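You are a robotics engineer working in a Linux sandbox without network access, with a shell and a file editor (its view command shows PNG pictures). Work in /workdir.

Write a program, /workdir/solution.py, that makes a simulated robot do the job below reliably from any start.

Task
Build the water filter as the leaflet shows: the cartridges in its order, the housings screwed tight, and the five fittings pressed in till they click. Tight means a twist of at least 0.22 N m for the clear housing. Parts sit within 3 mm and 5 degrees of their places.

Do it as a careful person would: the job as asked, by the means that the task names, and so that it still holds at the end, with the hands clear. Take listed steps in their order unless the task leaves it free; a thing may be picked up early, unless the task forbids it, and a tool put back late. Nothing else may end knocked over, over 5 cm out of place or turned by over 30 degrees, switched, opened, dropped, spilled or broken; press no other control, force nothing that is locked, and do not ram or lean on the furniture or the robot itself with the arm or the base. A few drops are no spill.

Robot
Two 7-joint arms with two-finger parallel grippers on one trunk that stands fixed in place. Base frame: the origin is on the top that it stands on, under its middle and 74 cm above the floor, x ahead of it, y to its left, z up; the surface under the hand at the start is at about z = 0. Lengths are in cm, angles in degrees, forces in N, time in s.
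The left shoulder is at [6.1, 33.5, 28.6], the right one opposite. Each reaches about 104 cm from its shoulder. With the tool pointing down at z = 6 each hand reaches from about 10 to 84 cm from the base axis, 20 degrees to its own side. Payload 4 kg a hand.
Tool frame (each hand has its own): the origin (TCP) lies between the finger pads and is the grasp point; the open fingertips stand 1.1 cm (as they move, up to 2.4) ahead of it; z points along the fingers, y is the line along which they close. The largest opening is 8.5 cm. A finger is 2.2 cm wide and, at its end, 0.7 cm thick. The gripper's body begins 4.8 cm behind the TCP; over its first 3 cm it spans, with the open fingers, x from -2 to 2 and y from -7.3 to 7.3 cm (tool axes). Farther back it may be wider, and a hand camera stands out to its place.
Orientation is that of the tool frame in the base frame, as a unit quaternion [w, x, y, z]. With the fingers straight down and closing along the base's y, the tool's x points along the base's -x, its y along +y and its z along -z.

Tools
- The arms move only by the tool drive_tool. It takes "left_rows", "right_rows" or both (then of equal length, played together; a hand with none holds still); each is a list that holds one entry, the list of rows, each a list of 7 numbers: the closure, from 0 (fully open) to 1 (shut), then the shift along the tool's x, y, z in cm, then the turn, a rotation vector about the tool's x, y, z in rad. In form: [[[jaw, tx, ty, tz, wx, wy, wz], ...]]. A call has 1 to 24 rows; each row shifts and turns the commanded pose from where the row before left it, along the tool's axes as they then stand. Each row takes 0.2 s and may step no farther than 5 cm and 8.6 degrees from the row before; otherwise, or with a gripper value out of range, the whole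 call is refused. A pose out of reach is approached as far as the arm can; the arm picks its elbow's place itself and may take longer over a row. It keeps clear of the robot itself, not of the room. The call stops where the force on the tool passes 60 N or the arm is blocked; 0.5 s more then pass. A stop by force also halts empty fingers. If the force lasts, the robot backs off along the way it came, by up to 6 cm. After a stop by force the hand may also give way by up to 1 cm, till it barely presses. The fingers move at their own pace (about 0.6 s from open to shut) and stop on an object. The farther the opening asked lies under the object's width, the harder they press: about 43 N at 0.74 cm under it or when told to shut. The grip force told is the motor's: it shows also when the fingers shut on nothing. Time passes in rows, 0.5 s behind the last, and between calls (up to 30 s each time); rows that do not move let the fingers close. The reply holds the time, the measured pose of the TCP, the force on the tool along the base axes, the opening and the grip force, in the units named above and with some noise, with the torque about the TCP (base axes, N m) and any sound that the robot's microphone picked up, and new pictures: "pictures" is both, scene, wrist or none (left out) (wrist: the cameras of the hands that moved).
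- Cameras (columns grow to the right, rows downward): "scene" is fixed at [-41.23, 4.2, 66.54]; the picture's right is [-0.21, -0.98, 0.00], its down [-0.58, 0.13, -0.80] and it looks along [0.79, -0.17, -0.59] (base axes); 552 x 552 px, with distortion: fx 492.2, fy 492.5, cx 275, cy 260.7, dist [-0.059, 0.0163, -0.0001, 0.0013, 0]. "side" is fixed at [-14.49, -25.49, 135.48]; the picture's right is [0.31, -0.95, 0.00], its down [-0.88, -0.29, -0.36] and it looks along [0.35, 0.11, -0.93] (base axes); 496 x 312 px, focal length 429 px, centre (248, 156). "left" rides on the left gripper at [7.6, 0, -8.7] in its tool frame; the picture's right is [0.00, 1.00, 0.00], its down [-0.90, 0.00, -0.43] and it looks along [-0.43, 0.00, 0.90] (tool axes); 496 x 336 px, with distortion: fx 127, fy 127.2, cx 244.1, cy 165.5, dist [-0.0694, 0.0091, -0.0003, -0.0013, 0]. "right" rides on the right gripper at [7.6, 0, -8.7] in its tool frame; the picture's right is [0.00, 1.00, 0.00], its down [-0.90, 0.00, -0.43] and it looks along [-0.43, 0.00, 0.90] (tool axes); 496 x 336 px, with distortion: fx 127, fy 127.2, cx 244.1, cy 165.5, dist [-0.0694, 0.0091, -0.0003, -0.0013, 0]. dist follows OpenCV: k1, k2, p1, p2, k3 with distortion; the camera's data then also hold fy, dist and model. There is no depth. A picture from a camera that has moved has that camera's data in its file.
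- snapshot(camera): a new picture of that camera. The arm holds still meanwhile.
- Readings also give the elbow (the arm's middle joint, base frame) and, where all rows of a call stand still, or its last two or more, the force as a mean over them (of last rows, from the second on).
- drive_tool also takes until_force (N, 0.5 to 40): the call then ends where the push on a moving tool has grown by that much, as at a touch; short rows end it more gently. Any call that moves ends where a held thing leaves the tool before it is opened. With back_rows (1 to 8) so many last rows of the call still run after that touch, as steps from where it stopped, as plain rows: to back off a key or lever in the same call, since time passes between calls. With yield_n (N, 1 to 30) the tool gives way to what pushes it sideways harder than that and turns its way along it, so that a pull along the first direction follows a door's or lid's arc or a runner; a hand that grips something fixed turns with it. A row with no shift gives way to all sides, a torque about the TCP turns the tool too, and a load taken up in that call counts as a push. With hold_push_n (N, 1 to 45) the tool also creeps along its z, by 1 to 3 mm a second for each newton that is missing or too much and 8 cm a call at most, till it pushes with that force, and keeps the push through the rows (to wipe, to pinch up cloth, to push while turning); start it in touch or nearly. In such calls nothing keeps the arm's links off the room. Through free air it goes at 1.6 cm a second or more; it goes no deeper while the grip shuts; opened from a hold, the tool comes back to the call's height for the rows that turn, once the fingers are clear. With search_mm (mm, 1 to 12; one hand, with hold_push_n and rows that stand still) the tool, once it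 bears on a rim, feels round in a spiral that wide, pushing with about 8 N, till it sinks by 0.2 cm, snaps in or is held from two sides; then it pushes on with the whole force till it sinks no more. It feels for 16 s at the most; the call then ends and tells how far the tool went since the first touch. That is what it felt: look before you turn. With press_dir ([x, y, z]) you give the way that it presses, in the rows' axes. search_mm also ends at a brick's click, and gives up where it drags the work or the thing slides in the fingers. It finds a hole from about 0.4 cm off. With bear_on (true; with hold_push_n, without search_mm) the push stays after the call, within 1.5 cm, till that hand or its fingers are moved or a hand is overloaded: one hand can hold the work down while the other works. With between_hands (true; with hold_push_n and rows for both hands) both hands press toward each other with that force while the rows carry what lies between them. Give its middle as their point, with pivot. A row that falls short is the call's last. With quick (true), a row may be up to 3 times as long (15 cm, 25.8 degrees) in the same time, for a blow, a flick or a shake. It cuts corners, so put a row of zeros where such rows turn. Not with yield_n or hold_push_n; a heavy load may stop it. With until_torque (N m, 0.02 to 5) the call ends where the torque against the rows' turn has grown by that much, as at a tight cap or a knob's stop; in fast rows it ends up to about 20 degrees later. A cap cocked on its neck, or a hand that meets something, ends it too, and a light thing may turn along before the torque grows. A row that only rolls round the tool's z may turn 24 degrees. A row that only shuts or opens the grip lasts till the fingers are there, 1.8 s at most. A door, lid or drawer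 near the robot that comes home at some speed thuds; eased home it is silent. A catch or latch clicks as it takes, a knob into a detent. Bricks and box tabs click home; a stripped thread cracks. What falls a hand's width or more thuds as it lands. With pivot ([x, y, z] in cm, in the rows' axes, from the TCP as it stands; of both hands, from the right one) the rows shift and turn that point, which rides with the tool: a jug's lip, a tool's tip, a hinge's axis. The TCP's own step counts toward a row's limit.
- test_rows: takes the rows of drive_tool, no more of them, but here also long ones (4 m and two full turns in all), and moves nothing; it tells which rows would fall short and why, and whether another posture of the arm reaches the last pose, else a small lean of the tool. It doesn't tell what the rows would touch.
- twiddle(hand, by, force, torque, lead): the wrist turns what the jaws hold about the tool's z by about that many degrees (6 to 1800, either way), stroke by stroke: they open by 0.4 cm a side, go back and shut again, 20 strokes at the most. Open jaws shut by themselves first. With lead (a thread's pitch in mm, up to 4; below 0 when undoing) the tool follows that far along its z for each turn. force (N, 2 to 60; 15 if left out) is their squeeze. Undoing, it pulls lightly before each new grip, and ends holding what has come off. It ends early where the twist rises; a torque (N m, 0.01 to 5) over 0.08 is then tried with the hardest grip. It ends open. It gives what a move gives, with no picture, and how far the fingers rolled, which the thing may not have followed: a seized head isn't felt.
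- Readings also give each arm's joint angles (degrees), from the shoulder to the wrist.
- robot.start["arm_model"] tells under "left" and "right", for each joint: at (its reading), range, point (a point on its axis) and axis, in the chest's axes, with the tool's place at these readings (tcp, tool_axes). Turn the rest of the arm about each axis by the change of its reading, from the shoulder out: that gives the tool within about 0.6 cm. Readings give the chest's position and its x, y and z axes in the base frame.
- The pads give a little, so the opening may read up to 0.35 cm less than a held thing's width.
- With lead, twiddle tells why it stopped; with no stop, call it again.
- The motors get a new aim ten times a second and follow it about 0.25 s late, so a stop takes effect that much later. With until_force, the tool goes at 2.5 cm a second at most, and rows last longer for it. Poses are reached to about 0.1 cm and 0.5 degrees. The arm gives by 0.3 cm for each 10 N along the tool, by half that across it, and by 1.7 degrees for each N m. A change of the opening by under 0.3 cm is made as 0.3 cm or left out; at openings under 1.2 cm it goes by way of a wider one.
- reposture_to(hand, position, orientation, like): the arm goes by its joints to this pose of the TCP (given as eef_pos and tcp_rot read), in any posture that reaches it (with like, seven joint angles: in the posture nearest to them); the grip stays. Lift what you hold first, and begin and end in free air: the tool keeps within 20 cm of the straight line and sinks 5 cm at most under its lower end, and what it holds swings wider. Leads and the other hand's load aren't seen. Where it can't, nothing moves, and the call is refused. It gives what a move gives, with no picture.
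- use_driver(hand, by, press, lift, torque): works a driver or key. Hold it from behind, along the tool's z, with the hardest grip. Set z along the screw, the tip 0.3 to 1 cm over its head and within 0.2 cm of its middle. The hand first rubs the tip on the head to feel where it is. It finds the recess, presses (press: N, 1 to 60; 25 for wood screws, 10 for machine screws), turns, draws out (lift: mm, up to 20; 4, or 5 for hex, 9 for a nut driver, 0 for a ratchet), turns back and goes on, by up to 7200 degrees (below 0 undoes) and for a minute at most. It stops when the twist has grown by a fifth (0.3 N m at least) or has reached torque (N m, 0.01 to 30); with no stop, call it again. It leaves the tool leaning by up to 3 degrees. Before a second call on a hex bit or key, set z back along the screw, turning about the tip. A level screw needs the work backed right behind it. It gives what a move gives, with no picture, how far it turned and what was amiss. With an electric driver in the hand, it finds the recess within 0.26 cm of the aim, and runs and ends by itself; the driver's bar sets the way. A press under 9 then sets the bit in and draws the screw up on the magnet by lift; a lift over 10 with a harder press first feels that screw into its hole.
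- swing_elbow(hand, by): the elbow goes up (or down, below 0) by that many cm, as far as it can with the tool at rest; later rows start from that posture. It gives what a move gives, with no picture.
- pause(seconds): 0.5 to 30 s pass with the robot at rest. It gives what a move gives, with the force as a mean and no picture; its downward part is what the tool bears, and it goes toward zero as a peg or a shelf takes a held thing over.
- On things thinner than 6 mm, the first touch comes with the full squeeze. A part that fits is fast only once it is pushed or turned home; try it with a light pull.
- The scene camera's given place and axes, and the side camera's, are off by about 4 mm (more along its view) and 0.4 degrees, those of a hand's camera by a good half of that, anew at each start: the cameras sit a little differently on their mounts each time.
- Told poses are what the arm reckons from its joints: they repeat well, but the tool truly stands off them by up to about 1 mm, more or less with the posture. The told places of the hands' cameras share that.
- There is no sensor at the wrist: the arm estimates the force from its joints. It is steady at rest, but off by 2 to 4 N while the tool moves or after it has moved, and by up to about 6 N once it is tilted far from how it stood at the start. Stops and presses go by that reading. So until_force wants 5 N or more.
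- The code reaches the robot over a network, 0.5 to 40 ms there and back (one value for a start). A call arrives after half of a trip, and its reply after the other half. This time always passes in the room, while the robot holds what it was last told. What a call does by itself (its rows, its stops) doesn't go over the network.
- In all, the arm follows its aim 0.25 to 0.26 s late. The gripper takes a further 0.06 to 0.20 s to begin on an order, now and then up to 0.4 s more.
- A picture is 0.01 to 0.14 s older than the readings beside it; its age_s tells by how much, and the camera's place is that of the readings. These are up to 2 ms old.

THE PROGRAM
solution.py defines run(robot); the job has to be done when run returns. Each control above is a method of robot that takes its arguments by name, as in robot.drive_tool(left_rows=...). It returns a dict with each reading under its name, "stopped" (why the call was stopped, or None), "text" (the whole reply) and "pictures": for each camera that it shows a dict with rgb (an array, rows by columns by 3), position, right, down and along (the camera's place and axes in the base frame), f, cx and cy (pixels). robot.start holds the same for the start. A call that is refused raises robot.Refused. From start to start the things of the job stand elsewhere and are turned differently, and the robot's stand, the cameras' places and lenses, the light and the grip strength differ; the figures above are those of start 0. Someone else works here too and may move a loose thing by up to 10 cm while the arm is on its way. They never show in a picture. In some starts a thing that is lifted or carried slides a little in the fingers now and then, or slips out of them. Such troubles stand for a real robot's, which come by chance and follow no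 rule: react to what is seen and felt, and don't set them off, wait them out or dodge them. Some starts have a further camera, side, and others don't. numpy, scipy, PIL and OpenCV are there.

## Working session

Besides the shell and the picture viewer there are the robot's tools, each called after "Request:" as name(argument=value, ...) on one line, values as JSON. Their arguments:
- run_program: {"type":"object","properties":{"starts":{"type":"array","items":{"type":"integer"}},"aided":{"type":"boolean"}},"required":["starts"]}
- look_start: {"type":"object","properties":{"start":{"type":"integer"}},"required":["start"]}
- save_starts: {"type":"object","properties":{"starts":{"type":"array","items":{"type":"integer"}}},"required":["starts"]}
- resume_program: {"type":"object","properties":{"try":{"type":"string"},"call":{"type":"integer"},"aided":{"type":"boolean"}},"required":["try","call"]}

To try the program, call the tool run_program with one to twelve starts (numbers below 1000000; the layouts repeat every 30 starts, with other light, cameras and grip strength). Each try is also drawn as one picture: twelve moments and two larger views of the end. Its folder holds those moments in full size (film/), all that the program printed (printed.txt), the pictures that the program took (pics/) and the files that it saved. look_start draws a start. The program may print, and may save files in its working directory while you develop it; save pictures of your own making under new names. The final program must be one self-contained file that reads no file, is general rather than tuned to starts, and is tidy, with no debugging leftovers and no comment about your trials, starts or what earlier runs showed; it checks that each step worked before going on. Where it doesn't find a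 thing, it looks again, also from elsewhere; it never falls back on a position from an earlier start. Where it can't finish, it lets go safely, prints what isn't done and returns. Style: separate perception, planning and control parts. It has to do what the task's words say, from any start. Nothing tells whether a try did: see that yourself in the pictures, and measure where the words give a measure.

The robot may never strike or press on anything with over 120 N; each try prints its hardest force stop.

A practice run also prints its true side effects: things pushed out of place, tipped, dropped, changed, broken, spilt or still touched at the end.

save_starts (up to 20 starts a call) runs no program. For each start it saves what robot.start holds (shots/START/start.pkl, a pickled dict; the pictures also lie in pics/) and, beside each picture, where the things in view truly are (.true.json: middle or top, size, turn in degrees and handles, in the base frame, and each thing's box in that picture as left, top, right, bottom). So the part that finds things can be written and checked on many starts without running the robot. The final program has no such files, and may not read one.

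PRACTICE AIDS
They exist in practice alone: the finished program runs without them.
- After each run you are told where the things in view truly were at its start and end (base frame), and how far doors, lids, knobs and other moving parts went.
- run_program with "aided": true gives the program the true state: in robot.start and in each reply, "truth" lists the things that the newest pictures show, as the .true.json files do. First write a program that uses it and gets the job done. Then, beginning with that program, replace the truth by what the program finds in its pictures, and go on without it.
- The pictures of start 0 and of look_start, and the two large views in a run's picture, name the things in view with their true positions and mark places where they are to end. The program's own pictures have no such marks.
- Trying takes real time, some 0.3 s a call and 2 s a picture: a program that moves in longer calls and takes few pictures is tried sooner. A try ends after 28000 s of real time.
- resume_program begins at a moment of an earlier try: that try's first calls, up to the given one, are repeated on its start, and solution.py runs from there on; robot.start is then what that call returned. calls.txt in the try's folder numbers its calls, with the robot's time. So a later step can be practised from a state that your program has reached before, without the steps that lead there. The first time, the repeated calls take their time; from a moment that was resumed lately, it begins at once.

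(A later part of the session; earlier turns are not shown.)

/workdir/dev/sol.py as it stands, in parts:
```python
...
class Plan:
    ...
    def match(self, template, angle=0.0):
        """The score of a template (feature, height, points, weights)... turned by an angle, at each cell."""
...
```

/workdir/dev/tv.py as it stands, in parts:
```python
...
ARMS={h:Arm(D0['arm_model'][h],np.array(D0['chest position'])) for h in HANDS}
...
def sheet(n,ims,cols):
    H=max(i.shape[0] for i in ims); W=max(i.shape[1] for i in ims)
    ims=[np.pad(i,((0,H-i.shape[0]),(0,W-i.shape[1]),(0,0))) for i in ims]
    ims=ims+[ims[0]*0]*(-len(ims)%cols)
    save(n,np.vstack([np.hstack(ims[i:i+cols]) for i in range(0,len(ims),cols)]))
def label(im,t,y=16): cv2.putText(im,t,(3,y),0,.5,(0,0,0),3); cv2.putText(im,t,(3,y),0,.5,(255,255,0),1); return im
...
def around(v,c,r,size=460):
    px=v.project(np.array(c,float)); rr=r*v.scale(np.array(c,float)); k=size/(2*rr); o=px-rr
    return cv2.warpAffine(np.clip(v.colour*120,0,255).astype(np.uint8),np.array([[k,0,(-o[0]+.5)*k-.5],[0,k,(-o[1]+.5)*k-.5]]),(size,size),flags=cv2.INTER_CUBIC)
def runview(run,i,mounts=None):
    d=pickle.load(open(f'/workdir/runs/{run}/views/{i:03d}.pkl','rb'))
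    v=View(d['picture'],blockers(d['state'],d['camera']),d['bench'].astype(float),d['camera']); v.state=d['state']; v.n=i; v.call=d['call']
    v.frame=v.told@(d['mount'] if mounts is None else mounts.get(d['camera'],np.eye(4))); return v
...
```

```bash
cd /workdir/dev; for s in 12 13 14 15 16 17 18 19 20 21 22 23; do echo "== $s"; awk '/^ *#[0-9]/{n=$1} /PRINT/{print n, substr($0,7,130)}' ../runs/028_start$s/log.txt | sed 's/the //g' | uniq -f1 -c | sed 's/^ *//' | head -24; done
```

```text
== 12
1 #472 housing of socket 1: part is no longer where it was
4 #677 plug: reposture_to was refused: it found no way there; nothing moved
1 #953 knob: left hand finds no way
1 #977 knob: reposture_to was refused: it found no way there; nothing moved
1 #978 knob stays in hand: there is no place to put it down
1 #986 knob: left hand finds no way
1 #987 knob stays in hand: there is no place to put it down
1 #992 knob: reposture_to was refused: it found no way there; nothing moved
1 #993 knob stays in hand: there is no place to put it down
1 #994 knob: left arm was stopped on its way: stopped in row 3 (left hand): held thing left tool; commanded pose is n
1 #1061 The filter is built.
== 13
7 #743 plug: reposture_to was refused: it found no way there; nothing moved
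1 #781 GAVE UP plug
1 #784 Stopped: reposture_to was refused: it found no way there; nothing moved.
1 #784 Not done: plug, gauge, connector, tap, knob.
== 14
1 #168 seal of socket 3: left arm was stopped on its way: stopped in row 6 (left hand): held thing left tool; command
1 #537 housing of socket 1: reposture_to was refused: it found no way there; nothing moved
1 #572 housing of socket 1: it doesn't run down its thread
1 #579 housing of socket 1: part slipped out
3 #638 housing of socket 1: part is no longer where it was
1 #671 GAVE UP housing of socket 1
1 #687 housing of socket 2: part is no longer where it was
1 #847 plug: reposture_to was refused: it found no way there; nothing moved
1 #991 gauge: no click was heard
1 #1067 tap: no grip is free
3 #1080 tap: part is no longer where it was
1 #1128 tap: its seat can't be made out
1 #1266 knob: part is no longer where it was
1 #1336 Not done: housing of socket 1.
== 15
1 #354 collar of socket 1: grip missed
1 #360 collar of socket 1: part is no longer where it was
8 #458 housing of socket 1: left hand finds no way
1 #530 GAVE UP housing of socket 1
8 #539 housing of socket 2: part is no longer where it was
1 #588 GAVE UP housing of socket 2
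8 #596 housing of socket 3: part is no longer where it was
1 #645 GAVE UP housing of socket 3
7 #704 plug: no click was heard
1 #770 GAVE UP plug
1 #963 knob: it isn't on its seat
1 #974 knob: fingers met something
1 #1029 Not done: housing of socket 1, housing of socket 2, housing of socket 3, plug.
== 16
1 #117 seal of socket 2: left arm was stopped on its way: stopped in row 8 (left hand): held thing left tool; command
1 #345 white cartridge of socket 1: left arm was stopped on its way: stopped in row 6 (left hand): held thing left tool; 
7 #369 white cartridge of socket 1: part is no longer where it was
1 #429 GAVE UP white cartridge of socket 1
7 #682 housing of socket 3: left hand finds no way
1 #752 GAVE UP housing of socket 3
7 #806 plug: no click was heard
1 #910 GAVE UP plug
1 #1131 Not done: white cartridge of socket 1, collar of socket 1, housing of socket 1, housing of socket 3, plug.
== 17
1 #727 plug: part is no longer where it was
8 #904 tap: part is no longer where it was
1 #971 GAVE UP tap
1 #1010 Not done: tap.
== 18
1 #944 The filter is built.
== 19
1 #135 seal of socket 3: left arm was stopped on its way: stopped in row 5 (left hand): held thing left tool; command
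7 #151 seal of socket 3: grip missed
1 #217 GAVE UP seal of socket 3
1 #519 housing of socket 1: part is no longer where it was
7 #762 plug: reposture_to was refused: it found no way there; nothing moved
1 #778 GAVE UP plug
1 #781 Stopped: reposture_to was refused: it found no way there; nothing moved.
1 #781 Not done: seal of socket 3, plug, gauge, connector, tap, knob.
== 20
2 #479 housing of socket 1: part is no longer where it was
1 #918 knob: part is no longer where it was
1 #971 The filter is built.
== 21
1 #523 housing of socket 2: part is no longer where it was
1 #884 knob: grip missed
2 #890 knob: part is no longer where it was
1 #992 The filter is built.
== 22
1 #1014 The filter is built.
== 23
1 #905 The filter is built.
```

```bash
cd /workdir/dev; grep -n "SEAT 15" ../runs/028_start13/log.txt; ./lg 028_start13 700 752 qp | cut -c1-175 | head -90
```

```text
1175:SEAT 15 the plug call 708 t 1224 cpu 99
#700 r n1 t1215 p[39.13,-20.12,15.36] F[-2.8,-3.4,25.8] w3.28 q[-19,30,-57,114,-148,-54,-54]
#701 r n1 t1215 p[39.16,-20.15,15.3] F[-0.1,-2.3,22.7] w3.32 q[-19,30,-56,115,-148,-53,-57]
twists [0.71 0.88] idle -0.04 force [-0.1 -2.3 22.7]
#702 r n1 t1217 p[39.01,-20.19,15.39] F[1.1,0.4,0.8] w4.88 q[-19,30,-56,114,-149,-53,-58]
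#703 r n1 t1218 p[39.01,-20.19,15.39] F[1.1,0.2,1.0] w4.16 q[-19,30,-56,114,-149,-53,-58]
#704 r n9 {uf7.0} t1220 p[39.05,-20.12,15.03] F[1.6,0.5,1.5] w4.16 q[-19,30,-56,115,-149,-52,-58] !r7 touch; the commanded pose now lies on the row's line,as far along as the 
#705 r n1 t1220 p[39.06,-20.21,15.64] F[1.9,1.3,-0.3] w4.16 q[-19,29,-56,114,-150,-53,-57]
housing tight True foot 3.35
#706 r n1 t1221 p[39.06,-20.21,15.63] F[2.0,0.9,-0.5] w4.49 q[-19,29,-56,114,-150,-53,-57]
#707 r n4 t1223 p[39.09,-20.12,21.37] F[-0.7,-0.1,-0.1] w4.49 q[-24,24,-61,109,-156,-62,-51]
#708 pause r n0 {'seconds': 0.5} t1224 p[39.09,-20.11,21.32] F[-0.7,-0.2,0.0] w4.49 q[-24,24,-61,109,-156,-62,-52]
SEAT 15 the plug call 708 t 1224 cpu 99
#709 r n7 t1228 p[59.18,-33.53,8.43] F[2.0,1.7,1.6] w4.07 q[-11,40,-27,106,-118,-35,-90]
path cost 3.3 rows 7 miss 0.09 qerr 0.8 swivel -18 cpu 101
#710 view 118 right
locate plug score 0.88 newest 0.80 lean 180 at [54.27 -37.73 1.3 ] moved [-0.01 -0.05 -0. ]
#711 r n8 t1232 p[54.3,-32.86,6.2] F[1.8,0.5,0.3] w4.07 q[20,55,-8,89,-130,-71,-148]
path cost 13.4 rows 8 miss 0.07 qerr 0.5 swivel -7 cpu 102
#712 view 119 right
locate plug score 0.64 newest 0.39 lean 180 at [54.29 -37.74 1.3 ] moved [0.01 -0.01 -0. ]
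take plug right cost 11.1 pitch 135 width 1.84 open 4.0 via [12.42 14.21 1.22]
#713 r n1 t1232 p[54.3,-33.12,5.91] F[2.4,-0.2,1.1] w4.07 q[20,55,-8,89,-130,-70,-148]
#714 r n7 {uf8.0} t1234 p[54.22,-35.5,3.61] F[2.2,0.5,0.7] w4.07 q[18,57,-6,91,-128,-66,-149]
#715 r n5 {uf8.0} t1236 p[54.29,-36.29,2.66] F[2.2,1.7,0.9] w4.07 q[18,58,-6,91,-128,-65,-149]
#716 r n1 t1237 p[54.3,-36.28,2.66] F[3.3,2.7,2.8] w1.87 q[17,57,-6,91,-127,-65,-149]
grasp width 1.87 of 1.84 error [0.07 0.01 0.01] force [3.3 2.7 2.8] grip 46.3
#717 r n4 t1238 p[54.3,-36.25,7.17] F[2.3,0.9,1.2] w1.87 q[17,52,-6,92,-129,-68,-145]
remedy clear_way right
remedy raise_elbow right
remedy clear_way right
remedy detour right
remedy clear_way right
#718 l n3 t1241 p[42.37,16.69,24.02] F[-1.1,-1.9,0.1] w4.49 q[16,17,-10,100,3,64,88]
path cost 15.8 rows 3 miss 0.11 qerr 0.6 swivel 4 cpu 103
#719 r n21 t1246 p[12.41,14.32,16.95] F[3.4,0.1,-0.1] w1.87 q[58,36,-39,92,-155,-61,-131]
path cost 5.5 rows 21 miss 0.14 qerr 0.5 swivel -25 cpu 104
#720 r n6 t1248 p[12.44,14.08,7.26] F[0.3,0.0,-1.2] w1.87 q[17,71,-66,106,-154,-31,-101]
path cost 13.3 rows 6 miss 0.10 qerr 8.6 swivel -60 cpu 104
#721 view 120 right
in hand 0.12 free 0.54 change [-0.04 0. -0.6 ] pitch 0.4 width 1.87
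#722 r n1 t1249 p[12.01,14.27,5.24] F[0.3,-0.9,-1.0] w1.87 q[19,72,-63,107,-152,-29,-101]
#723 r n5 {uf7.0} t1250 p[11.97,14.31,2.86] F[1.1,-0.9,-1.1] w1.87 q[19,74,-61,106,-151,-27,-100]
#724 r n1 {uf7.0} t1251 p[12.07,14.25,2.76] F[1.0,-0.2,-1.2] w1.87 q[19,74,-61,106,-151,-27,-100]
#725 r n1 t1252 p[12.01,14.3,2.76] F[0.6,-0.3,-2.1] w2.64 q[19,74,-61,107,-151,-27,-100]
#726 r n4 t1254 p[15.03,12.45,6.27] F[1.1,-1.7,-2.8] w2.64 q[14,72,-65,106,-153,-34,-99]
#727 r n6 t1256 p[15.8,12.12,7.38] F[1.0,0.0,0.2] w4.05 q[59,33,-20,124,-123,-5,-129]
path cost 3.9 rows 6 miss 0.14 qerr 9.3 swivel -12 cpu 104
#728 view 121 right
locate plug score 0.88 newest 0.79 lean 90 at [11.19 15.34 0.92] moved [-0.11 0.61 0. ]
#729 r n6 t1258 p[7.14,16.47,7.41] F[2.0,1.5,2.7] w4.05 q[99,51,-10,82,-144,-69,-152]
path cost 19.6 rows 6 miss 0.10 qerr 4.7 swivel -9 cpu 104
#730 view 122 right
locate plug score 0.87 newest 0.84 lean 90 at [11.21 15.36 0.92] moved [0.02 0.02 0. ]
take plug right cost 16.3 pitch 60 width 1.84 open 4.0 via None
#731 r n1 t1258 p[7.38,16.45,7.11] F[1.1,-0.1,1.3] w4.05 q[99,51,-10,82,-144,-69,-152]
#732 r n7 {uf8.0} t1260 p[9.01,16.01,4.21] F[2.2,1.9,1.5] w4.05 q[98,53,-8,85,-143,-64,-154]
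#733 r n5 {uf8.0} t1262 p[9.62,15.9,3.18] F[2.1,0.4,2.0] w4.05 q[97,54,-8,86,-142,-62,-155]
#734 r n1 t1263 p[9.62,15.89,3.16] F[1.8,0.4,1.8] w1.85 q[97,54,-8,86,-142,-62,-155]
grasp width 1.85 of 1.84 error [0. 0.03 -0. ] force [1.8 0.4 1.8] grip 46.5
#735 r n4 t1264 p[9.63,15.9,7.7] F[1.7,1.9,0.6] w1.85 q[97,49,-9,85,-144,-67,-152]
#736 r n16 t1268 p[29.21,-25.18,12.27] F[3.0,0.9,0.2] w1.8 q[42,20,2,130,-158,-47,-117]
path cost 5.5 rows 16 miss 0.09 qerr 0.4 swivel 0 cpu 104
#737 view 123 right
#738 r n13 t1271 p[29.47,-24.46,11.88] F[1.4,-0.3,0.4] w1.8 q[2,21,-26,127,-166,-46,3]
#739 r n13 t1274 p[27.45,-24.88,11.43] F[1.6,0.1,-1.4] w1.8 q[-39,39,-65,127,-155,-51,100]
#740 r n1 t1275 p[27.24,-25.05,11.39] F[2.1,0.3,-1.0] w1.8 q[-42,42,-68,127,-153,-52,106]
path cost 8.4 rows 27 miss 0.11 qerr 3.2 swivel -41 cpu 105
#741 view 124 right
in hand 0.68 free 0.75 change [-0.01 -0. -0.06] pitch 0.2 width 1.8
remedy clear_way right
remedy raise_elbow right
#742 swing r n0 {'by': 6.811304432853973} t1277 p[27.19,-25.01,11.4] F[1.9,0.3,-2.2] w1.8 q[-27,28,-41,128,-175,-47,133]
remedy clear_way right
remedy detour right
#743 r n5 t1279 p[40.05,-33.59,17.07] F[1.3,0.5,0.2] w1.8 q[-46,27,-61,116,-150,-54,149]
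path cost 2.5 rows 5 miss 0.10 qerr 15.5 swivel -27 cpu 105
remedy clear_way right
remedy reposture right
PRINT the plug: reposture_to was refused: it found no way there; nothing moved
#744 r n1 t1280 p[40.03,-33.59,21.56] F[0.4,1.3,0.6] w1.8 q[-54,27,-73,111,-151,-64,148]
remedy clear_way right
remedy raise_elbow right
#745 swing r n0 {'by': 3.196683534501773} t1282 p[40.02,-33.6,21.55] F[2.2,0.8,-0.2] w1.8 q[-39,16,-47,112,-166,-58,166]
remedy clear_way right
remedy detour right
#746 r n4 t1284 p[42.23,-16.54,23.99] F[1.6,0.0,-1.2] w1.8 q[-21,33,-71,99,-147,-72,148]
path cost 2.4 rows 4 miss 0.10 qerr 18.2 swivel -37 cpu 106
remedy clear_way right
remedy reposture right
PRINT the plug: reposture_to was refused: it found no way there; nothing moved
```

```bash
cd /workdir/dev; cat src/e_motion.py
```

```text
# ======================================================================================
# Planning: free room and paths
# ======================================================================================

ROW_STEP, ROW_TURN, ROW_ROLL = 4.7, 8.2 * DEG, 23 * DEG
TRAVEL_MARGIN, TRAVEL_HEIGHT = 1.2, 13.0


class Block:
    """A box to keep clear of."""

    def __init__(self, frame, low, high, margin=0.0):
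        self.frame = frame @ pose(np.add(low, high) / 2)
        self.half, self.margin = np.subtract(high, low) / 2, margin
        extent = np.abs(self.frame[:3, :3]) @ self.half + margin
        self.low, self.high = self.frame[:3, 3] - extent, self.frame[:3, 3] + extent

    def distance(self, points):
        out = np.abs((points - self.frame[:3, 3]) @ self.frame[:3, :3]) - self.half
        return norm(np.maximum(out, 0)) + np.minimum(out.max(-1), 0) - self.margin


class Drums:
    """A shape to keep clear of."""

    def __init__(self, shape, at, margin=0.0):
        self.shape, self.back, self.margin = shape, inverse(at), margin
        hull = apply(at, shape.hull)
        self.low, self.high = hull.min(0) - margin, hull.max(0) + margin

    def distance(self, points):
        shape = self.shape
        line = apply(self.back, points)[:, None] - shape.a
        along = dot(line, shape.axis)
        out = np.sqrt(np.maximum(dot(line, line) - along ** 2, 0)) - shape.radius
        beyond = np.abs(along - shape.length / 2) - shape.length / 2
        inside = np.minimum(np.maximum(out, beyond), 0)
        return (np.hypot(np.maximum(out, 0), np.maximum(beyond, 0)) + inside).min(1) - self.margin


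class Balls:
    """A part of the robot to keep clear of."""

    def __init__(self, body, margin=0.0):
        self.centres, self.radii = body[:, :3], body[:, 3] + margin
        self.low = (self.centres - self.radii[:, None]).min(0)
        self.high = (self.centres + self.radii[:, None]).max(0)

    def distance(self, points):
        return (cdist(points, self.centres) - self.radii).min(1)


def gaps(solids, body, reach=3.0, bench=True):
    """The room between each ball and the nearest solid or the bench, up to the reach."""
    flat = body.reshape(-1, 4)
    points, radii = flat[:, :3], flat[:, 3]
    gap = np.minimum(points[:, 2] - radii, reach) if bench else np.full(len(flat), float(reach))
    if len(flat):
        low, high = (np.ascontiguousarray(points.T) + side * (radii + reach) for side in (-1, 1))
        least, most = low.min(1), high.max(1)
        for solid in solids:
            if (solid.low < most).all() and (solid.high > least).all():
                near = np.flatnonzero((low[1] < solid.high[1]) & (high[1] > solid.low[1]) & (low[2] < solid.high[2]))
                near = near[(low[0, near] < solid.high[0]) & (high[0, near] > solid.low[0])]
                if len(near):
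                    gap[near] = np.minimum(gap[near], solid.distance(points[near]) - radii[near])
    return gap.reshape(body.shape[:-1])


def link_gap(arm, solids, q):
    """The room round the arm's links; its column counts from the forearm on, its upper arm for the hand."""
    links, hand = arm.link_balls(q), moved(arm.forward(q), PALM[-9:])
    gap = np.minimum(gaps(solids, links[..., 2:, :]).min(-1), gaps([Balls(arm.column)], links[..., 7:, :]).min(-1))
    line = hand[..., :, None, :] - links[..., None, 1:5, :] * [1, 1, 1, -1]
    return np.minimum(gap, (norm(line[..., :3]) - line[..., 3]).min((-1, -2)))


def strain(arm, q):
    """A cost, in seconds, for postures near the joints' limits."""
    return 0.012 * np.maximum(22 - arm.spare(q) / DEG, 0) ** 2 + 0.6 * np.sum((q[..., ::2] / np.pi) ** 4, -1)


def reach_cost(arm, solids, tools):
    """How awkward each tool pose is for the arm in its best posture; infinite where it can't be had."""
    cost = np.full(tools.shape[:-2], np.inf)
    span = norm(arm.wrist(tools) - arm.shoulder)
    near = (span > 25.0) & (span < arm.upper + arm.fore - 1.0)
    swivels = np.array([0, -25, 25]) * DEG
    q = arm.solve(tools[near][:, None], swivels + np.zeros((near.sum(), 1)))
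    bend = arm.limits[5, 1] - np.abs(q[..., 5])
    room = link_gap(arm, solids, q)
    each = 2 * np.abs(swivels) + 1.2 * (3 - room) + 0.1 * np.maximum(15 - bend / DEG, 0)
    for azimuth in (92 * DEG, 112 * DEG):
        beyond = np.abs(q[..., 0]) > azimuth
        passing = np.c_[np.copysign(azimuth, q[beyond, 0]), q[beyond, 1:]]
        each[beyond] += 20 * (gaps(solids, arm.link_balls(passing)[:, 2:]).min(1, initial=3) < 0)
    each = np.where((bend > 4 * DEG) & (room > 0.5), each, np.inf).min(-1, initial=np.inf)
    cost[near] = (each + 0.6 * np.maximum(29 - span[near], 0) + 0.4 * np.maximum(span[near] - 67, 0)
                  + arm.backward(arm.wrist(tools[near])))
    for wrists in arm.dead_ends:
        cost[near] += 12 * ramp(cdist(arm.wrist(tools[near]), wrists).min(1), 12, 3)
    return cost


def rows_needed(poses, step=ROW_STEP, turn=ROW_TURN):
    """The rows that each leg between the poses takes."""
    a, b = poses[..., :-1, :, :], poses[..., 1:, :, :]
    cosine = (np.sum(a[..., :3, :3] * b[..., :3, :3], (-1, -2)) - 1) / 2
    return np.maximum(norm((b - a)[..., :3, 3]) / step, np.arccos(np.clip(cosine, -1, 1)) / turn)


def resample(poses, step=ROW_STEP, turn=ROW_TURN):
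    """Evenly spaced poses along a chain of poses, from its first to its last."""
    poses = np.asarray(poses)
    marks = np.r_[0, np.cumsum(rows_needed(poses, step, turn) + 1e-6)]
    place = np.interp(np.linspace(0, marks[-1], int(np.ceil(marks[-1])) + 1), marks, np.arange(len(poses)))
    leg = np.minimum(place.astype(int), len(poses) - 2)
    a, b, share = poses[leg], poses[leg + 1], (place - leg)[:, None]
    twist = to_rotvec(np.swapaxes(a[:, :3, :3], 1, 2) @ b[:, :3, :3])
    return pose(a[:, :3, 3] + share * (b - a)[:, :3, 3], a[:, :3, :3] @ from_rotvec(share * twist))


def tool_rotation(yaw, tilt=np.zeros(3)):
    """The tool pointing down, turned about the vertical and then tilted by a level rotation vector."""
    return from_rotvec(tilt) @ about(EZ, yaw) @ DOWN


def yaw_and_tilt(tool):
    tilt = swing(-EZ, tool[..., :3, 2])
    return heading((np.swapaxes(tilt, -1, -2) @ tool[..., :3, :3])[..., 1]) - np.pi / 2, to_rotvec(tilt)


def routes(arm, start, goals, laps, heights, bulges):
    """Chains of poses that rise, swing round the shoulder and sink; laps adds whole turns of the tool."""
    share = np.r_[0, 0, np.linspace(0, 1, 17), 1, 1]
    risen = np.r_[0, 0.5, np.ones(17), 0.5, 0]

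    def blend(a, b):
        return a + np.multiply.outer(b - a, share)

    (yaw0, tilt0), (yaw1, tilt1) = yaw_and_tilt(start), yaw_and_tilt(goals)
    tilt = tilt0 + share[:, None] * (tilt1 - tilt0)[:, None]
    rotation = tool_rotation(blend(yaw0, yaw0 + wrap(yaw1 - yaw0) + 2 * np.pi * laps), tilt)
    wrist0, wrist1 = arm.wrist(start) - arm.shoulder, arm.wrist(goals) - arm.shoulder
    radius = blend(norm(wrist0[:2]), norm(wrist1[:, :2])) + np.outer(bulges, np.sin(np.pi * share))
    tcp = arm.shoulder + radius[..., None] * direction(blend(heading(wrist0), heading(wrist1)))
    tcp = tcp + arm.hand * rotation[..., 2]
    low = blend(start[2, 3], goals[:, 2, 3])
    high = np.outer(np.maximum(start[2, 3], heights), 1 - share) + np.outer(np.maximum(goals[:, 2, 3], heights), share)
    tcp[..., 2] = low + risen * (high - low)
    return pose(tcp, rotation)


@dataclass
class Path:
    cost: float
    goal: int
    poses: np.ndarray
    joints: np.ndarray


def find_path(arm, solids, q, start, body, goals, costs, tails=None):
    """The cheapest free path to one of the goals, from which the arm can go on through that goal's tail."""
    own = solids + [Balls(arm.column, 0.5)]
    for bulges, lifts in (((0,), (0, 6, 13, 21)), ((-9, 0, 10), (0, 10, 20, 30))):
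        index, laps, bulge, lift = grid(np.arange(len(goals)), (-1, 0, 1), bulges, lifts)
        turn = wrap(yaw_and_tilt(goals)[0] - yaw_and_tilt(start)[0])[index] + 2 * np.pi * laps
        level = np.minimum(start[2, 3], goals[index, 2, 3])
        keep = (np.abs(turn) < 345 * DEG) & ((lift == 0) | (level + lift < 45))
        index, laps, bulge, lift, level = index[keep], laps[keep], bulge[keep], lift[keep], level[keep]
        chains = routes(arm, start, goals[index], laps, level + lift, bulge)
        moves = chains.shape[1]
        cost = costs[index] + 0.2 * rows_needed(chains).sum(1)
        if tails is not None:
            chains = np.concatenate([chains, tails[index]], 1)
        joints = np.zeros(chains.shape[:2] + (7,))
        joints[:, 0], alive = q, np.arange(len(chains))
        for k in range(1, chains.shape[1]):
            joints[alive, k], miss = arm.follow(joints[alive, k - 1], chains[alive, k], 2 if k < moves else 3)
            alive = alive[(arm.spare(joints[alive, k]) > min(3 * DEG, arm.spare(q) - 0.3 * DEG)) & (miss < 2.5)]
        ends = joints[alive, moves - 1:]
        cost[alive] += (strain(arm, ends).max(1) + 1.5 * arm.swivel(ends[:, 0]) ** 2
                        + 0.4 * np.abs(np.diff(joints[alive, :, :6], axis=1)).max(2).sum(1)
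                        + 1.5 * np.maximum(12 * DEG - joints[alive, 1:, 1], 0).mean(1))
        best = None
        for i in alive[np.argsort(cost[alive])][:150]:
            if best is not None and cost[i] > best.cost:
                break
            poses = resample(chains[i, :moves])
            extra = path_risk(arm, solids, own, body, poses, joints[i])
            if np.isfinite(extra) and (best is None or cost[i] + extra < best.cost):
                best = Path(cost[i] + extra, index[i], poses, joints[i, :moves])
        if best is not None:
            return best
    return None


def path_risk(arm, solids, own, body, poses, joints):
    """A cost for passing things closely or travelling low; infinite where the path isn't free."""
    swept = moved(resample(poses, 1.3, 5 * DEG), body)
    room = gaps(own, swept).min(1)
    ends = min(room[0], room[-1])
    if room.min() < min(TRAVEL_MARGIN, ends - 0.1):
        return np.inf
    links = link_gap(arm, solids, joints)
    if links.min() < min(0.8, links[0] - 0.1):
        return np.inf
    place = swept[:, :, :2].mean(1)
    away = np.minimum(norm(place - place[0]), norm(place - place[-1])) > 7
    low = np.maximum(TRAVEL_HEIGHT - (swept[..., 2] - swept[..., 3]).min(1), 0)
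    return 1.0 * (ends - room.min()) + 1.0 * (3 - links.min()) + 0.02 * np.sum(low * away)


def pick_goals(arm, solids, start, body, tools, costs, count=20):
    """The indices of the most promising tool poses that are free and in reach, and what each costs."""
    costs = costs + reach_cost(arm, solids, tools)
    good = np.flatnonzero(np.isfinite(costs))
    room = gaps(solids + [Balls(arm.column, 0.5)], moved(tools[good], body)).min(1, initial=3)
    costs[good] += np.where(room > TRAVEL_MARGIN, 0.5 * (3 - room), np.inf)
    trip = 0.2 * rows_needed(np.stack([np.broadcast_to(start, tools.shape), tools], 1))[:, 0]
    order = np.argsort(costs + 0.6 * trip)[:count]
    order = order[np.isfinite(costs[order])]
    return order, costs[order]


def looking_poses(solids, target, distance, earlier=(), yaw=None):
    """Tool poses whose camera has the target in view, and how poor each view is."""
    tilts = np.concatenate([np.zeros((1, 3))] + [size * DEG * direction(np.arange(6) * np.pi / 3) for size in (22, 42)])
    yaws, tilt, side, far = grid(np.arange(12) * np.pi / 6, np.arange(len(tilts)), (-0.42, 0, 0.42), (1.0, 1.45))
    rotation = tool_rotation(yaws, tilts[tilt])
    ray = (rotation @ unit(np.stack([np.full_like(side, -0.2), side, np.ones_like(side)], -1))[..., None])[..., 0]
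    eye = target - distance * far[:, None] * ray
    cost = 2 * norm(tilts[tilt]) + 5 * (far - 1) + 12 * np.maximum(np.arccos(-ray[:, 2]) - 40 * DEG, 0)
    for other in earlier:
        apart = np.arccos(np.clip(ray @ unit(target - other), -1, 1))
        cost += 10 * np.maximum(42 * DEG - apart, 0)
    if yaw is not None:
        cost += 8 * np.abs(wrap(yaws - yaw))
    sight = target - np.linspace(2.5, distance, 9)[:, None] * ray[:, None]
    room = gaps(solids, np.concatenate([sight, np.zeros(sight.shape[:2] + (1,))], -1), bench=False).min(1)
    return pose(eye - rotation @ CAMERA_AT, rotation), cost + 3 * np.maximum(1.5 - room, 0) + 8 * (room < 0)


def resting_poses(arm):
    """High poses round the arm's shoulder, on its own side, where it can wait."""
    angle, size, yaw = grid(np.array([-25, 0, 25, 50, 80, 110, 135]) * DEG * np.sign(arm.shoulder[1]), np.arange(4),
                            np.arange(4) * np.pi / 2)
    radius, z = np.array([(34, 17), (40, 24), (48, 22), (46, 36)])[size].T
    tcp = arm.shoulder * [1, 1, 0] + radius[:, None] * direction(angle) + z[:, None] * EZ
    return pose(tcp, tool_rotation(yaw + angle))
```

```bash
cd /workdir/dev; python3 -c "
from tv import *
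print(np.degrees(ARMS['left'].limits).round().tolist())"; grep -h "SEAT 12" ../runs/028_start15/log.txt; ./lg 028_start15 440 470 q | cut -c1-165 | sed 's/ F\[[^]]*\]//' | uniq | head -60; grep -h "SEAT 14" ../runs/028_start16/log.txt;  ./lg 028_start16 660 690 q | cut -c1-165 | sed 's/ F\[[^]]*\]//' | head -60
```

```text
[[-175.0, 175.0], [-126.0, 126.0], [-175.0, 175.0], [2.0, 145.0], [-175.0, 175.0], [-117.0, 117.0], [-175.0, 175.0]]
SEAT 12 the housing of socket 1 call 449 t 602 cpu 50
#440 r n2 {uf7.0} t592 p[23.7,3.58,15.28] w3.03 q[76,34,25,94,-18,70,-5]
#441 r n1 {uf7.0} t592 p[23.73,3.55,14.81] w3.03 q[76,35,25,94,-18,70,-5]
lined up [0.03 -0.01 12.01] lean 0.2
#442 r n9 {uf7.0} t595 p[23.7,3.55,13.59] w3.03 q[76,36,24,95,-19,68,-4]
entered False [0. -0.01 10.79] force [0.8 1.4 2.4]
#443 r n1 {uf7.0} t595 p[23.58,3.46,13.43] w3.03 q[76,36,24,96,-19,68,-4]
#444 r n4 {uf7.0} t597 p[23.64,3.48,12.79] w3.03 q[76,36,24,96,-19,67,-4]
down [-0. -0. 9.99] force [1.8 1.5 3.6] tips 10.20
#445 r n1 t598 p[23.63,3.48,12.67] w4.62 q[76,36,24,96,-19,66,-4]
#446 r n4 t600 p[24.68,4.44,18.03] w4.62 q[75,33,24,89,-17,76,-6]
#447 r n3 t601 p[19.52,0.98,18.52] w4.62 q[92,18,30,113,-11,53,-26]
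#448 view 100 right
inspect collar score 0.40 off [0.05 0.14 -0. ] lean 0.0
#449 pause r n0 {'seconds': 0.5} t602 p[19.58,1.03,18.51] w4.62 q[92,18,30,112,-11,53,-26]
SEAT 12 the housing of socket 1 call 449 t 602 cpu 50
#450 r n8 t607 p[49.51,-13.39,22.12] w4.62 q[47,29,35,88,-18,68,17]
remedy clear_way left
#451 r n6 t611 p[51.99,-33.48,35.92] w4.62 q[27,23,45,73,-16,90,16]
#452 l n7 t614 p[53.49,42.37,21.62] w7.92 q[-9,29,11,85,-13,69,9]
#453 l n18 t618 p[32.99,-21.97,7.92] w7.92 q[50,45,-14,91,-4,26,5]
#454 view 101 left
locate housing score 0.44 newest 0.40 lean 90 at [35.44 -28.17 2.8 ] moved [0.11 -0.02 -0. ]
#455 r n3 t620 p[45.93,-33.57,23.99] w4.62 q[33,20,46,101,-15,66,17]
remedy clear_way left
remedy raise_elbow left
remedy clear_way left
remedy detour left
remedy clear_way left
#456 l n13 t624 p[29.04,-21.02,17.02] w7.92 q[52,48,-30,65,23,73,78]
remedy clear_way left
remedy reposture left
#457 repos l n0 {'position': [28.93311242300001,-21.035615853245773,17.0],'orientation': [np.float64(0.0),np.float64(-0.18256395869553985),np.float64(0.9831939793272
remedy detour left
remedy clear_way left
#458 l n1 t627 p[28.88,-21.01,17.02] w7.92 q[52,48,-32,66,25,73,76]
remedy clear_way left
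PRINT the housing of socket 1: the left hand finds no way
#459 r n3 t630 p[51.95,-33.57,36.04] w4.62 q[28,23,47,73,-17,90,16]
#460 l n5 t631 p[37.66,-24.36,9.68] w7.92 q[53,60,-22,50,20,73,49]
#461 view 102 left
locate housing score 0.44 newest 0.40 lean 90 at [35.41 -28.08 2.8 ] moved [-0.03 0.09 0. ]
#462 r n1 t634 p[52.06,-33.67,36.0] w4.62 q[28,24,47,73,-17,90,16]
remedy clear_way left
#463 r n5 t636 p[47.7,-13.96,36.14] w4.62 q[49,22,38,73,-13,90,13]
remedy raise_elbow left
remedy clear_way left
remedy detour left
remedy clear_way left
#464 r n5 t638 p[51.94,-33.72,35.77] w4.62 q[27,24,46,73,-17,91,16]
#465 l n5 t640 p[28.94,-21.0,17.01] w7.92 q[52,48,-32,66,24,73,76]
remedy clear_way left
#466 r n3 t642 p[45.96,-33.52,24.02] w4.62 q[34,20,46,101,-15,66,17]
remedy reposture left
#467 repos l n0 {'position': [28.9002728156674,-20.94056358919999,17.0],'orientation': [np.float64(0.0),np.float64(-0.18197629127268175),np.float64(0.983302918441026
remedy detour left
remedy clear_way left
#468 l n1 t644 p[28.87,-20.88,17.01] w7.92 q[52,48,-32,66,24,72,77]
remedy clear_way left
PRINT the housing of socket 1: the left hand finds no way
#469 r n3 t647 p[51.97,-33.52,35.97] w4.62 q[27,23,45,73,-16,90,15]
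SEAT 14 the housing of socket 3 call 649 t 1003 cpu 112
#660 l n11 {uf8.0} t1022 p[22.13,-25.95,4.6] w7.88 q[-98,-57,-140,107,-111,62,135]
#661 l n5 {uf8.0} t1024 p[21.92,-26.71,3.67] w7.88 q[-97,-58,-141,106,-112,62,135]
#662 l n1 t1026 p[21.96,-26.72,3.75] w5.67 q[-97,-58,-140,106,-111,62,135]
grasp width 5.67 of 5.66 error [0.03 -0.03 -0.03] force [-1.7 1.9 -2.9] grip 48.5
#663 l n4 t1027 p[21.9,-26.63,8.32] w5.67 q[-97,-52,-139,106,-105,60,130]
#664 l n15 t1031 p[15.1,-20.85,10.21] w5.67 q[-102,-56,-140,84,-70,87,-8]
#665 l n3 t1032 p[14.11,-19.5,10.64] w5.67 q[-102,-59,-138,80,-69,95,-32]
#666 view 138 left
in hand 0.31 free 0.45 change [0.07 0. -0.04] pitch 1.2 width 5.67
#667 l n1 t1033 p[14.12,-19.43,9.17] w5.67 q[-103,-60,-140,81,-69,93,-30]
#668 l n5 {uf7.0} t1034 p[14.06,-19.42,6.78] w5.67 q[-103,-62,-140,81,-70,92,-29]
#669 l n5 {uf7.0} t1036 p[14.1,-19.49,6.22] w5.67 q[-103,-63,-140,81,-71,92,-29]
#670 l n1 t1037 p[14.09,-19.47,6.21] w7.28 q[-103,-63,-140,81,-71,92,-28]
#671 l n5 t1039 p[18.78,-18.43,10.89] w7.28 q[-108,-60,-138,76,-68,98,-30]
#672 r n3 t1040 p[46.0,-33.5,24.09] w7.28 q[29,18,40,101,-13,65,105]
#673 l n9 t1042 p[13.94,-10.93,9.74] w5.6 q[-86,-42,-132,108,-61,64,18]
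#674 view 139 left
locate housing score 0.37 newest 0.34 lean 0 at [13.23 -19.69 5.5 ] moved [0.06 0.01 0. ]
#675 r n1 t1043 p[45.98,-33.49,23.98] w7.28 q[29,19,40,101,-13,65,105]
remedy clear_way left
#676 r n1 t1045 p[46.05,-33.6,23.96] w7.28 q[29,19,40,101,-13,65,105]
remedy raise_elbow left
#677 swing l n0 {'by': 4.544853476819107} t1047 p[13.9,-10.98,9.76] w5.6 q[-102,-35,-156,109,-49,50,8]
remedy clear_way left
#678 r n1 t1048 p[45.98,-33.53,24.04] w7.28 q[29,18,40,102,-13,64,105]
remedy detour left
remedy clear_way left
#679 l n20 t1053 p[10.77,-1.9,17.08] w5.6 q[-47,-42,-95,114,-45,70,-163]
remedy clear_way left
#680 r n1 t1054 p[46.06,-33.55,24.0] w7.28 q[29,19,40,101,-13,65,104]
remedy reposture left
remedy detour left
remedy clear_way left
#681 l n1 t1056 p[10.79,-1.9,16.94] w5.6 q[-47,-42,-95,114,-45,69,-162]
remedy clear_way left
#682 r n1 t1057 p[46.04,-33.55,23.99] w7.28 q[29,19,40,101,-13,65,105]
PRINT the housing of socket 3: the left hand finds no way
#683 r n2 t1059 p[53.92,-33.52,22.1] w7.28 q[23,30,38,88,-19,68,108]
#684 l n10 t1062 p[19.66,-21.13,10.66] w5.6 q[-100,-60,-127,85,-80,94,-128]
#685 view 140 left
locate housing score 0.36 newest 0.32 lean 0 at [13.28 -19.67 5.5 ] moved [0.05 0.02 0. ]
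#686 r n1 t1063 p[53.91,-33.52,21.97] w7.28 q[23,30,38,88,-19,68,108]
remedy clear_way left
#687 r n2 t1064 p[45.92,-33.48,23.98] w7.28 q[28,18,39,102,-13,64,104]
remedy raise_elbow left
#688 swing l n0 {'by': 7.550843576580377} t1067 p[19.58,-21.12,10.72] w5.6 q[-118,-50,-162,86,-60,72,-135]
remedy clear_way left
#689 r n1 t1068 p[46.02,-33.54,24.01] w7.28 q[28,18,39,101,-13,65,104]
remedy detour left
remedy clear_way left
#690 l n11 t1071 p[36.63,19.2,17.16] w5.6 q[-109,-27,-112,117,-31,57,-142]
remedy clear_way left
```

```bash
cd /workdir/dev; python3 - <<'P'
import re,glob,collections
for f in sorted(glob.glob('/workdir/runs/028_*/log.txt')):
    last={}; out=[]; prev=''
    for l in open(f):
        m=re.match(r'\s+#(\d+) (\w+) (\w) .* q\[([^\]]*)\]',l)
        if m:
            q=eval(m[4]); st=(q[1]<0,abs(q[2])>110,abs(q[4])>110)
            if last.get(m[3],((0,0,0),))[0]!=st and m[3] in last: out.append(f"{m[1]}{m[3]}{'R' if m[2]=='repos' else ''}:{''.join(c for c,s in zip('23W',st) if s) or 'ok'}")
            last[m[3]]=(st,q)
    print(f[-10:-8],' '.join(out))
c=collections.defaultdict(list)
for f in glob.glob('/workdir/runs/028_*/log.txt'):
    for l in open(f):
        m=re.match(r'\s+take (\w+) \w+ cost ([\d.]+).*via (None)?',l)
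        if m and m[3]: c[m[1]].append(round(float(m[2])))
for k,v in c.items(): print(k,sorted(v)[len(v)//2],sorted(v)[-7:])
P
```

```text
12 487l:2 493l:ok 666l:W 680l:ok 687l:W 689l:ok 696l:W 705l:ok 712l:W 714l:ok 721l:W 730l:ok 737l:W 741l:ok 746l:W 756l:ok 762l:W 1031l:ok 1032l:W
13 648r:W
14 447l:W 559l:3W 565l:W 573l:3W 575l:W 643r:2 656r:23 660r:2 670r:23 677r:2 688r:23 690r:2 694r:23 697r:2 698r:23 700r:23W 707r:2 776lR:ok 837r:23 851r:2 858r:23 863rR:ok
15 781l:2 783l:23 862l:2 863lR:ok
16 618l:3 623l:ok 624l:2 626l:23 627l:2 654l:23 660l:23W 663l:23 679l:2 684l:23 692lR:ok
17 688r:2 694r:ok 715r:2 717r:ok 780l:W 859l:ok 862l:W
18 378l:2 380l:ok 393l:2 394l:ok 530l:2 536l:ok 556l:2 558l:ok 595l:2 601l:ok 621l:2 623l:ok
19 664r:2 673r:23 676r:23W 683r:2 750r:23
20 524l:2 530l:ok 701l:W 708l:ok
21 
22 
23 
seal 4 [4, 4, 5, 6, 6, 8, 9]
tube 1 [1, 1, 2, 2, 2, 2, 3]
white 2 [2, 2, 2, 2, 2, 2, 3]
black 2 [1, 2, 2, 2, 3, 3, 3]
orange 1 [1, 1, 2, 2, 2, 3, 6]
collar 3 [5, 6, 6, 7, 7, 9, 9]
housing 2 [2, 2, 2, 2, 2, 2, 2]
plug 12 [12, 12, 13, 14, 14, 16, 17]
gauge 2 [2, 2, 2, 2, 2, 4, 7]
connector 8 [7, 7, 8, 11, 11, 11, 12]
tap 9 [7, 9, 9, 9, 10, 16, 22]
knob 6 [7, 9, 11, 16, 17, 17, 18]
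```

```bash
cd /workdir/dev; ./lg 028_start16 614 630 qp | cut -c1-150 | sed 's/ F\[[^]]*\]//' | head -40;  ./lg 028_start16 650 656 qp | cut -c1-150 | sed 's/ F\[[^]]*\]//'; ./lg 028_start13 643 650 qp | cut -c1-150 | sed 's/ F\[[^]]*\]//'; grep -h "take hou" ../runs/028_start*/log.txt | awk '{printf "%s%s%s ", substr($3,1,1),$5,($NF=="None"?"":"v")}'
```

```text
#614 l n15 t846 p[35.65,19.07,17.42] w3.33 q[-24,27,-67,118,31,54,91]
path cost 4.2 rows 15 miss 0.13 qerr 0.3 swivel 29 cpu 111
#615 view 133 left
#616 l n8 t849 p[35.47,24.83,17.51] w3.33 q[-42,40,-87,121,44,65,143]
path cost 3.8 rows 8 miss 0.13 qerr 0.7 swivel 48 cpu 111
#617 view 134 left
in hand 0.07 free 0.32 change [-0.11 0. -0.29] pitch 4.3 width 3.33
#618 l n13 t853 p[28.12,21.96,25.56] w3.33 q[-80,10,-117,121,15,64,90]
path cost 4.7 rows 13 miss 0.14 qerr 1.1 swivel 9 cpu 112
#619 view 135 left
in hand 0.34 free 0.42 change [-0.09 -0. 0.1 ] pitch 0.0 width 3.33
#620 l n1 t854 p[28.32,21.88,25.03] w3.33 q[-79,8,-115,121,14,62,92]
#621 l n2 {uf7.0} t854 p[28.19,21.89,24.51] w3.33 q[-79,8,-114,122,14,61,92]
#622 l n1 {uf7.0} t855 p[28.2,21.88,24.03] w3.33 q[-78,7,-113,123,13,60,93]
lined up [-0.03 -0.02 12.01] lean 0.1
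#623 l n9 {uf7.0} t858 p[28.21,21.86,22.8] w3.33 q[-77,5,-110,124,11,57,96]
entered False [-0.02 -0.04 10.78] force [0.3 0.1 -1.3]
#624 l n14 {uf7.0} t861 p[28.22,21.96,16.8] w3.33 q[-89,-11,-109,132,-9,43,122]
#625 l n5 {uf7.0} t863 p[28.3,21.89,16.22] w3.33 q[-91,-12,-110,132,-11,42,124] !r5 touch; the commanded pose now lies on the row's li
down [0.07 0.05 4.2 ] force [-0.9 1.2 0.7] tips 13.78
#626 twidd l n0 {'by': 1200,'force': 25,'torque': 0.15,'lead': 3} t923 p[28.2,21.91,16.2] w4.87 q[-92,-12,-111,133,-10,42,162] fingers
#627 twidd l n0 {'by': 1200,'force': 25,'torque': 0.15,'lead': 3} t983 p[28.27,21.88,15.98] w4.87 q[-84,-41,-77,132,-44,62,38] finge
#628 l n1 t984 p[28.26,21.87,16.05] w3.29 q[-89,-54,-68,132,-49,75,30]
#629 l n1 t985 p[28.25,21.87,16.04] w3.29 q[-88,-53,-69,133,-49,74,33]
#630 l n1 t986 p[28.26,21.88,16.04] w3.29 q[-88,-51,-70,133,-49,73,36]
#650 r n3 t1006 p[47.04,-22.75,28.84] w7.28 q[39,18,34,91,-10,74,102]
#651 r n2 t1008 p[42.16,-16.65,23.95] w7.28 q[48,17,31,102,-10,64,101]
path cost 19.8 rows 5 miss 0.11 qerr 0.7 swivel 10 cpu 114
remedy clear_way left
#652 r n3 t1009 p[49.11,-26.14,31.35] w7.28 q[36,20,38,85,-12,80,103]
#653 r n2 t1010 p[52.12,-33.52,35.98] w7.28 q[25,23,41,72,-14,90,104]
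path cost 12.7 rows 5 miss 0.12 qerr 0.5 swivel 19 cpu 115
#654 l n10 t1014 p[32.59,-18.51,10.53] w7.88 q[-92,-60,-117,72,-52,77,78]
#655 l n2 t1015 p[29.63,-26.58,8.49] w7.88 q[-93,-67,-121,54,-52,81,78]
path cost 21.0 rows 12 miss 0.28 qerr 0.8 swivel -54 cpu 115
#656 view 136 left
locate housing score 0.47 newest 0.43 lean 90 at [21.71 -27.38 2.8 ] moved [-0.04 0.25 0. ]
#643 view 112 right
in hand 0.23 free 0.44 change [0.07 -0. -0.04] pitch -1.8 width 5.68
#644 r n1 t1080 p[51.59,-53.13,9.13] w5.68 q[45,66,54,121,-105,-14,18]
#645 r n5 {uf7.0} t1082 p[51.62,-53.16,6.71] w5.68 q[46,71,55,121,-104,-11,13]
#646 r n5 {uf7.0} t1083 p[51.59,-53.16,6.16] w5.68 q[46,72,55,120,-104,-10,12] !r5 touch; the commanded pose now lies on the row's line
#647 r n1 t1084 p[51.59,-53.16,6.15] w7.33 q[46,72,55,120,-104,-10,12]
#648 r n5 t1086 p[49.7,-47.42,9.45] w7.33 q[49,60,45,122,-114,-26,23]
#649 r n6 t1088 p[58.13,-46.87,6.69] w5.61 q[20,53,20,90,-145,-49,58]
path cost 20.8 rows 6 miss 0.11 qerr 2.7 swivel 15 cpu 97
#650 view 113 right
locate housing score 0.37 newest 0.34 lean 0 at [51.87 -53.99 5.52] moved [-0.06 0.21 -0. ]
l1.7 l4.8v l1.7 l5.1v l1.7 r4.6v l1.9 r4.6v r1.9 r4.6v r1.8 l3.5v l4.7v l1.7 l1.8 r9.9v l1.8 l13.1v l1.7 r4.9v l4.8v l1.7 l4.3v r4.7v l1.7 r6.9v l1.7 r12.9v r1.7 l1.9v l4.7v l1.8 l4.8v l1.7 l6.3v l1.7 l2.6v r5.1v l1.7 l4.6v l1.7 r20.4v l1.7 r4.9v l2.0 l4.9v l1.7 l10.0v l1.8 r4.3v l1.7 r4.3v l1.8 l4.8v l1.8 r4.3v l1.7 r5.4v r2.3 r11.3v l1.7 l2.8v l4.7v l1.8 r6.3v l1.8 l7.8v l1.7 
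```

```bash
cd /workdir/dev; for s in 12 14 15 19 20 21; do echo "== $s"; awk '/^ *#[0-9]/{n=$1} / view /{v=$3} /locate housing|tumble|PRINT the hou/{print n, "v"v, $0}' ../runs/028_start$s/log.txt | sed 's/  */ /g; s/locate housing//; s/PRINT the housing of//' | grep -B2 -A1 "no longer" | cut -c1-120 | head -12; done
```

```text
== 12
#465 v93  score 0.10 newest 0.09 lean 90 at [ 29.68 -41.33 2.8 ] moved [-0.67 -0.01 -0. ]
#472 v96  socket 1: the part is no longer where it was
#474 v97  score 0.35 newest 0.32 lean 0 at [ 29.8 -23.14 5.5 ] moved [ 0.18 -0.39 0. ]
== 14
#629 v146  score 0.19 newest 0.20 lean 90 at [ 28.71 -19.91 2.8 ] moved [-4.99 1.25 0. ]
#638 v151 tumble housing 0.28 at [ 30.89 -10.33 2.98] lean 91
#638 v151  socket 1: the part is no longer where it was
#640 v152  score 0.59 newest 0.54 lean 90 at [ 28.3 -19.85 2.8 ] moved [ 0.07 0.02 -0. ]
--
#657 v157 tumble housing 0.18 at [ 23.88 -25.48 2.95] lean 91
#657 v157 tumble knob 0.20 at [25.46 -0.08 2.86] lean 63
#657 v157  socket 1: the part is no longer where it was
#659 v158  score 0.52 newest 0.48 lean 90 at [ 28.3 -19.79 2.8 ] moved [ 0.15 -0.03 -0. ]
--
#671 v163 tumble housing 0.18 at [ 23.9 -25.47 2.96] lean 91
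#671 v163 tumble knob 0.13 at [25.24 -0.3 3.92] lean 127
== 15
#530 v108  socket 1: the left hand finds no way
#534 v109  score 0.17 newest 0.16 lean 90 at [ 35.33 -27.99 2.8 ] moved [-0.07 0.12 0. ]
#539 v111  socket 2: the part is no longer where it was
#541 v112  score 0.18 newest 0.16 lean 90 at [ 35.31 -27.89 2.8 ] moved [0.03 0.27 0. ]
#546 v114  socket 2: the part is no longer where it was
#548 v115  score 0.18 newest 0.17 lean 90 at [ 35.3 -27.98 2.8 ] moved [0.07 0.03 0. ]
#553 v117  socket 2: the part is no longer where it was
#555 v118  score 0.15 newest 0.14 lean 90 at [ 35.32 -27.89 2.8 ] moved [0.05 0.26 0. ]
#560 v120  socket 2: the part is no longer where it was
#562 v121  score 0.16 newest 0.15 lean 90 at [ 35.32 -27.88 2.8 ] moved [0.09 0.12 0. ]
#567 v123  socket 2: the part is no longer where it was
#569 v124  score 0.18 newest 0.16 lean 90 at [ 35.31 -27.93 2.8 ] moved [0.03 0.23 0. ]
== 19
#512 v108  score 0.55 newest 0.50 lean 90 at [42.46 48.58 2.78] moved [-0.59 0.13 -0. ]
#514 v109  score 0.36 newest 0.12 lean 90 at [42.47 48.58 2.78] moved [ 0.01 -0. 0. ]
#519 v112  socket 1: the part is no longer where it was
#521 v113  score 0.50 newest 0.46 lean 90 at [ 43.12 -42.37 2.8 ] moved [0.1 0.03 0. ]
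== 20
#471 v95  score 0.57 newest 0.52 lean 90 at [ 51.05 -23.64 2.8 ] moved [ 0.04 0.01 -0. ]
#475 v96  score 0.37 newest 0.13 lean 90 at [ 51.05 -23.64 2.8 ] moved [-0. 0.01 -0. ]
#479 v98  socket 1: the part is no longer where it was
#481 v99  score 0.57 newest 0.52 lean 90 at [ 51.02 -23.6 2.8 ] moved [0.03 0.05 0. ]
--
#502 v102  score 0.07 newest 0.07 lean 0 at [38.83 15.14 5.5 ] moved [-1.51 -2.8 -0.01]
#510 v106 tumble housing 0.38 at [39.38 15.01 6.08] lean 17
#510 v106  socket 1: the part is no longer where it was
#512 v107  score 0.42 newest 0.38 lean 17 at [39.51 14.91 6.08] moved [ 0.13 -0.09 0. ]
== 21
#515 v102  score 0.30 newest 0.28 lean 90 at [ 58.44 -23.15 2.8 ] moved [-0.15 -0.03 0. ]
#519 v103  score 0.27 newest 0.16 lean 90 at [ 58.45 -23.15 2.8 ] moved [0.01 0. 0. ]
#523 v105  socket 2: the part is no longer where it was
#525 v106  score 0.28 newest 0.25 lean 90 at [ 58.53 -23.1 2.8 ] moved [0. 0. 0.]
```

```bash
cd /workdir/dev; cat > t32.py <<'P'
from tv import *
import sys
ims=[]
for a in sys.argv[2:]:
    run,i,c=a.split(':'); v=runview(sys.argv[1]+'_start'+run,int(i)); c=[float(x) for x in c.split(',')]
    ims.append(label(around(v,c[:3],c[3] if len(c)>3 else 9,330),run+':'+i))
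sheet('a',ims,min(4,len(ims)))
P
python3 t32.py 028 12:93:29.7,-41,2.8,14 14:146:28.7,-20,2.8 15:109:35.3,-28,2.8 19:109:42.5,48.6,2.8 20:96:51,-23.6,2.8 21:103:58.4,-23.2,2.8 20:102:39.5,15,5.5 20:107:39.5,15,5.5
```

```text
(no output)
```

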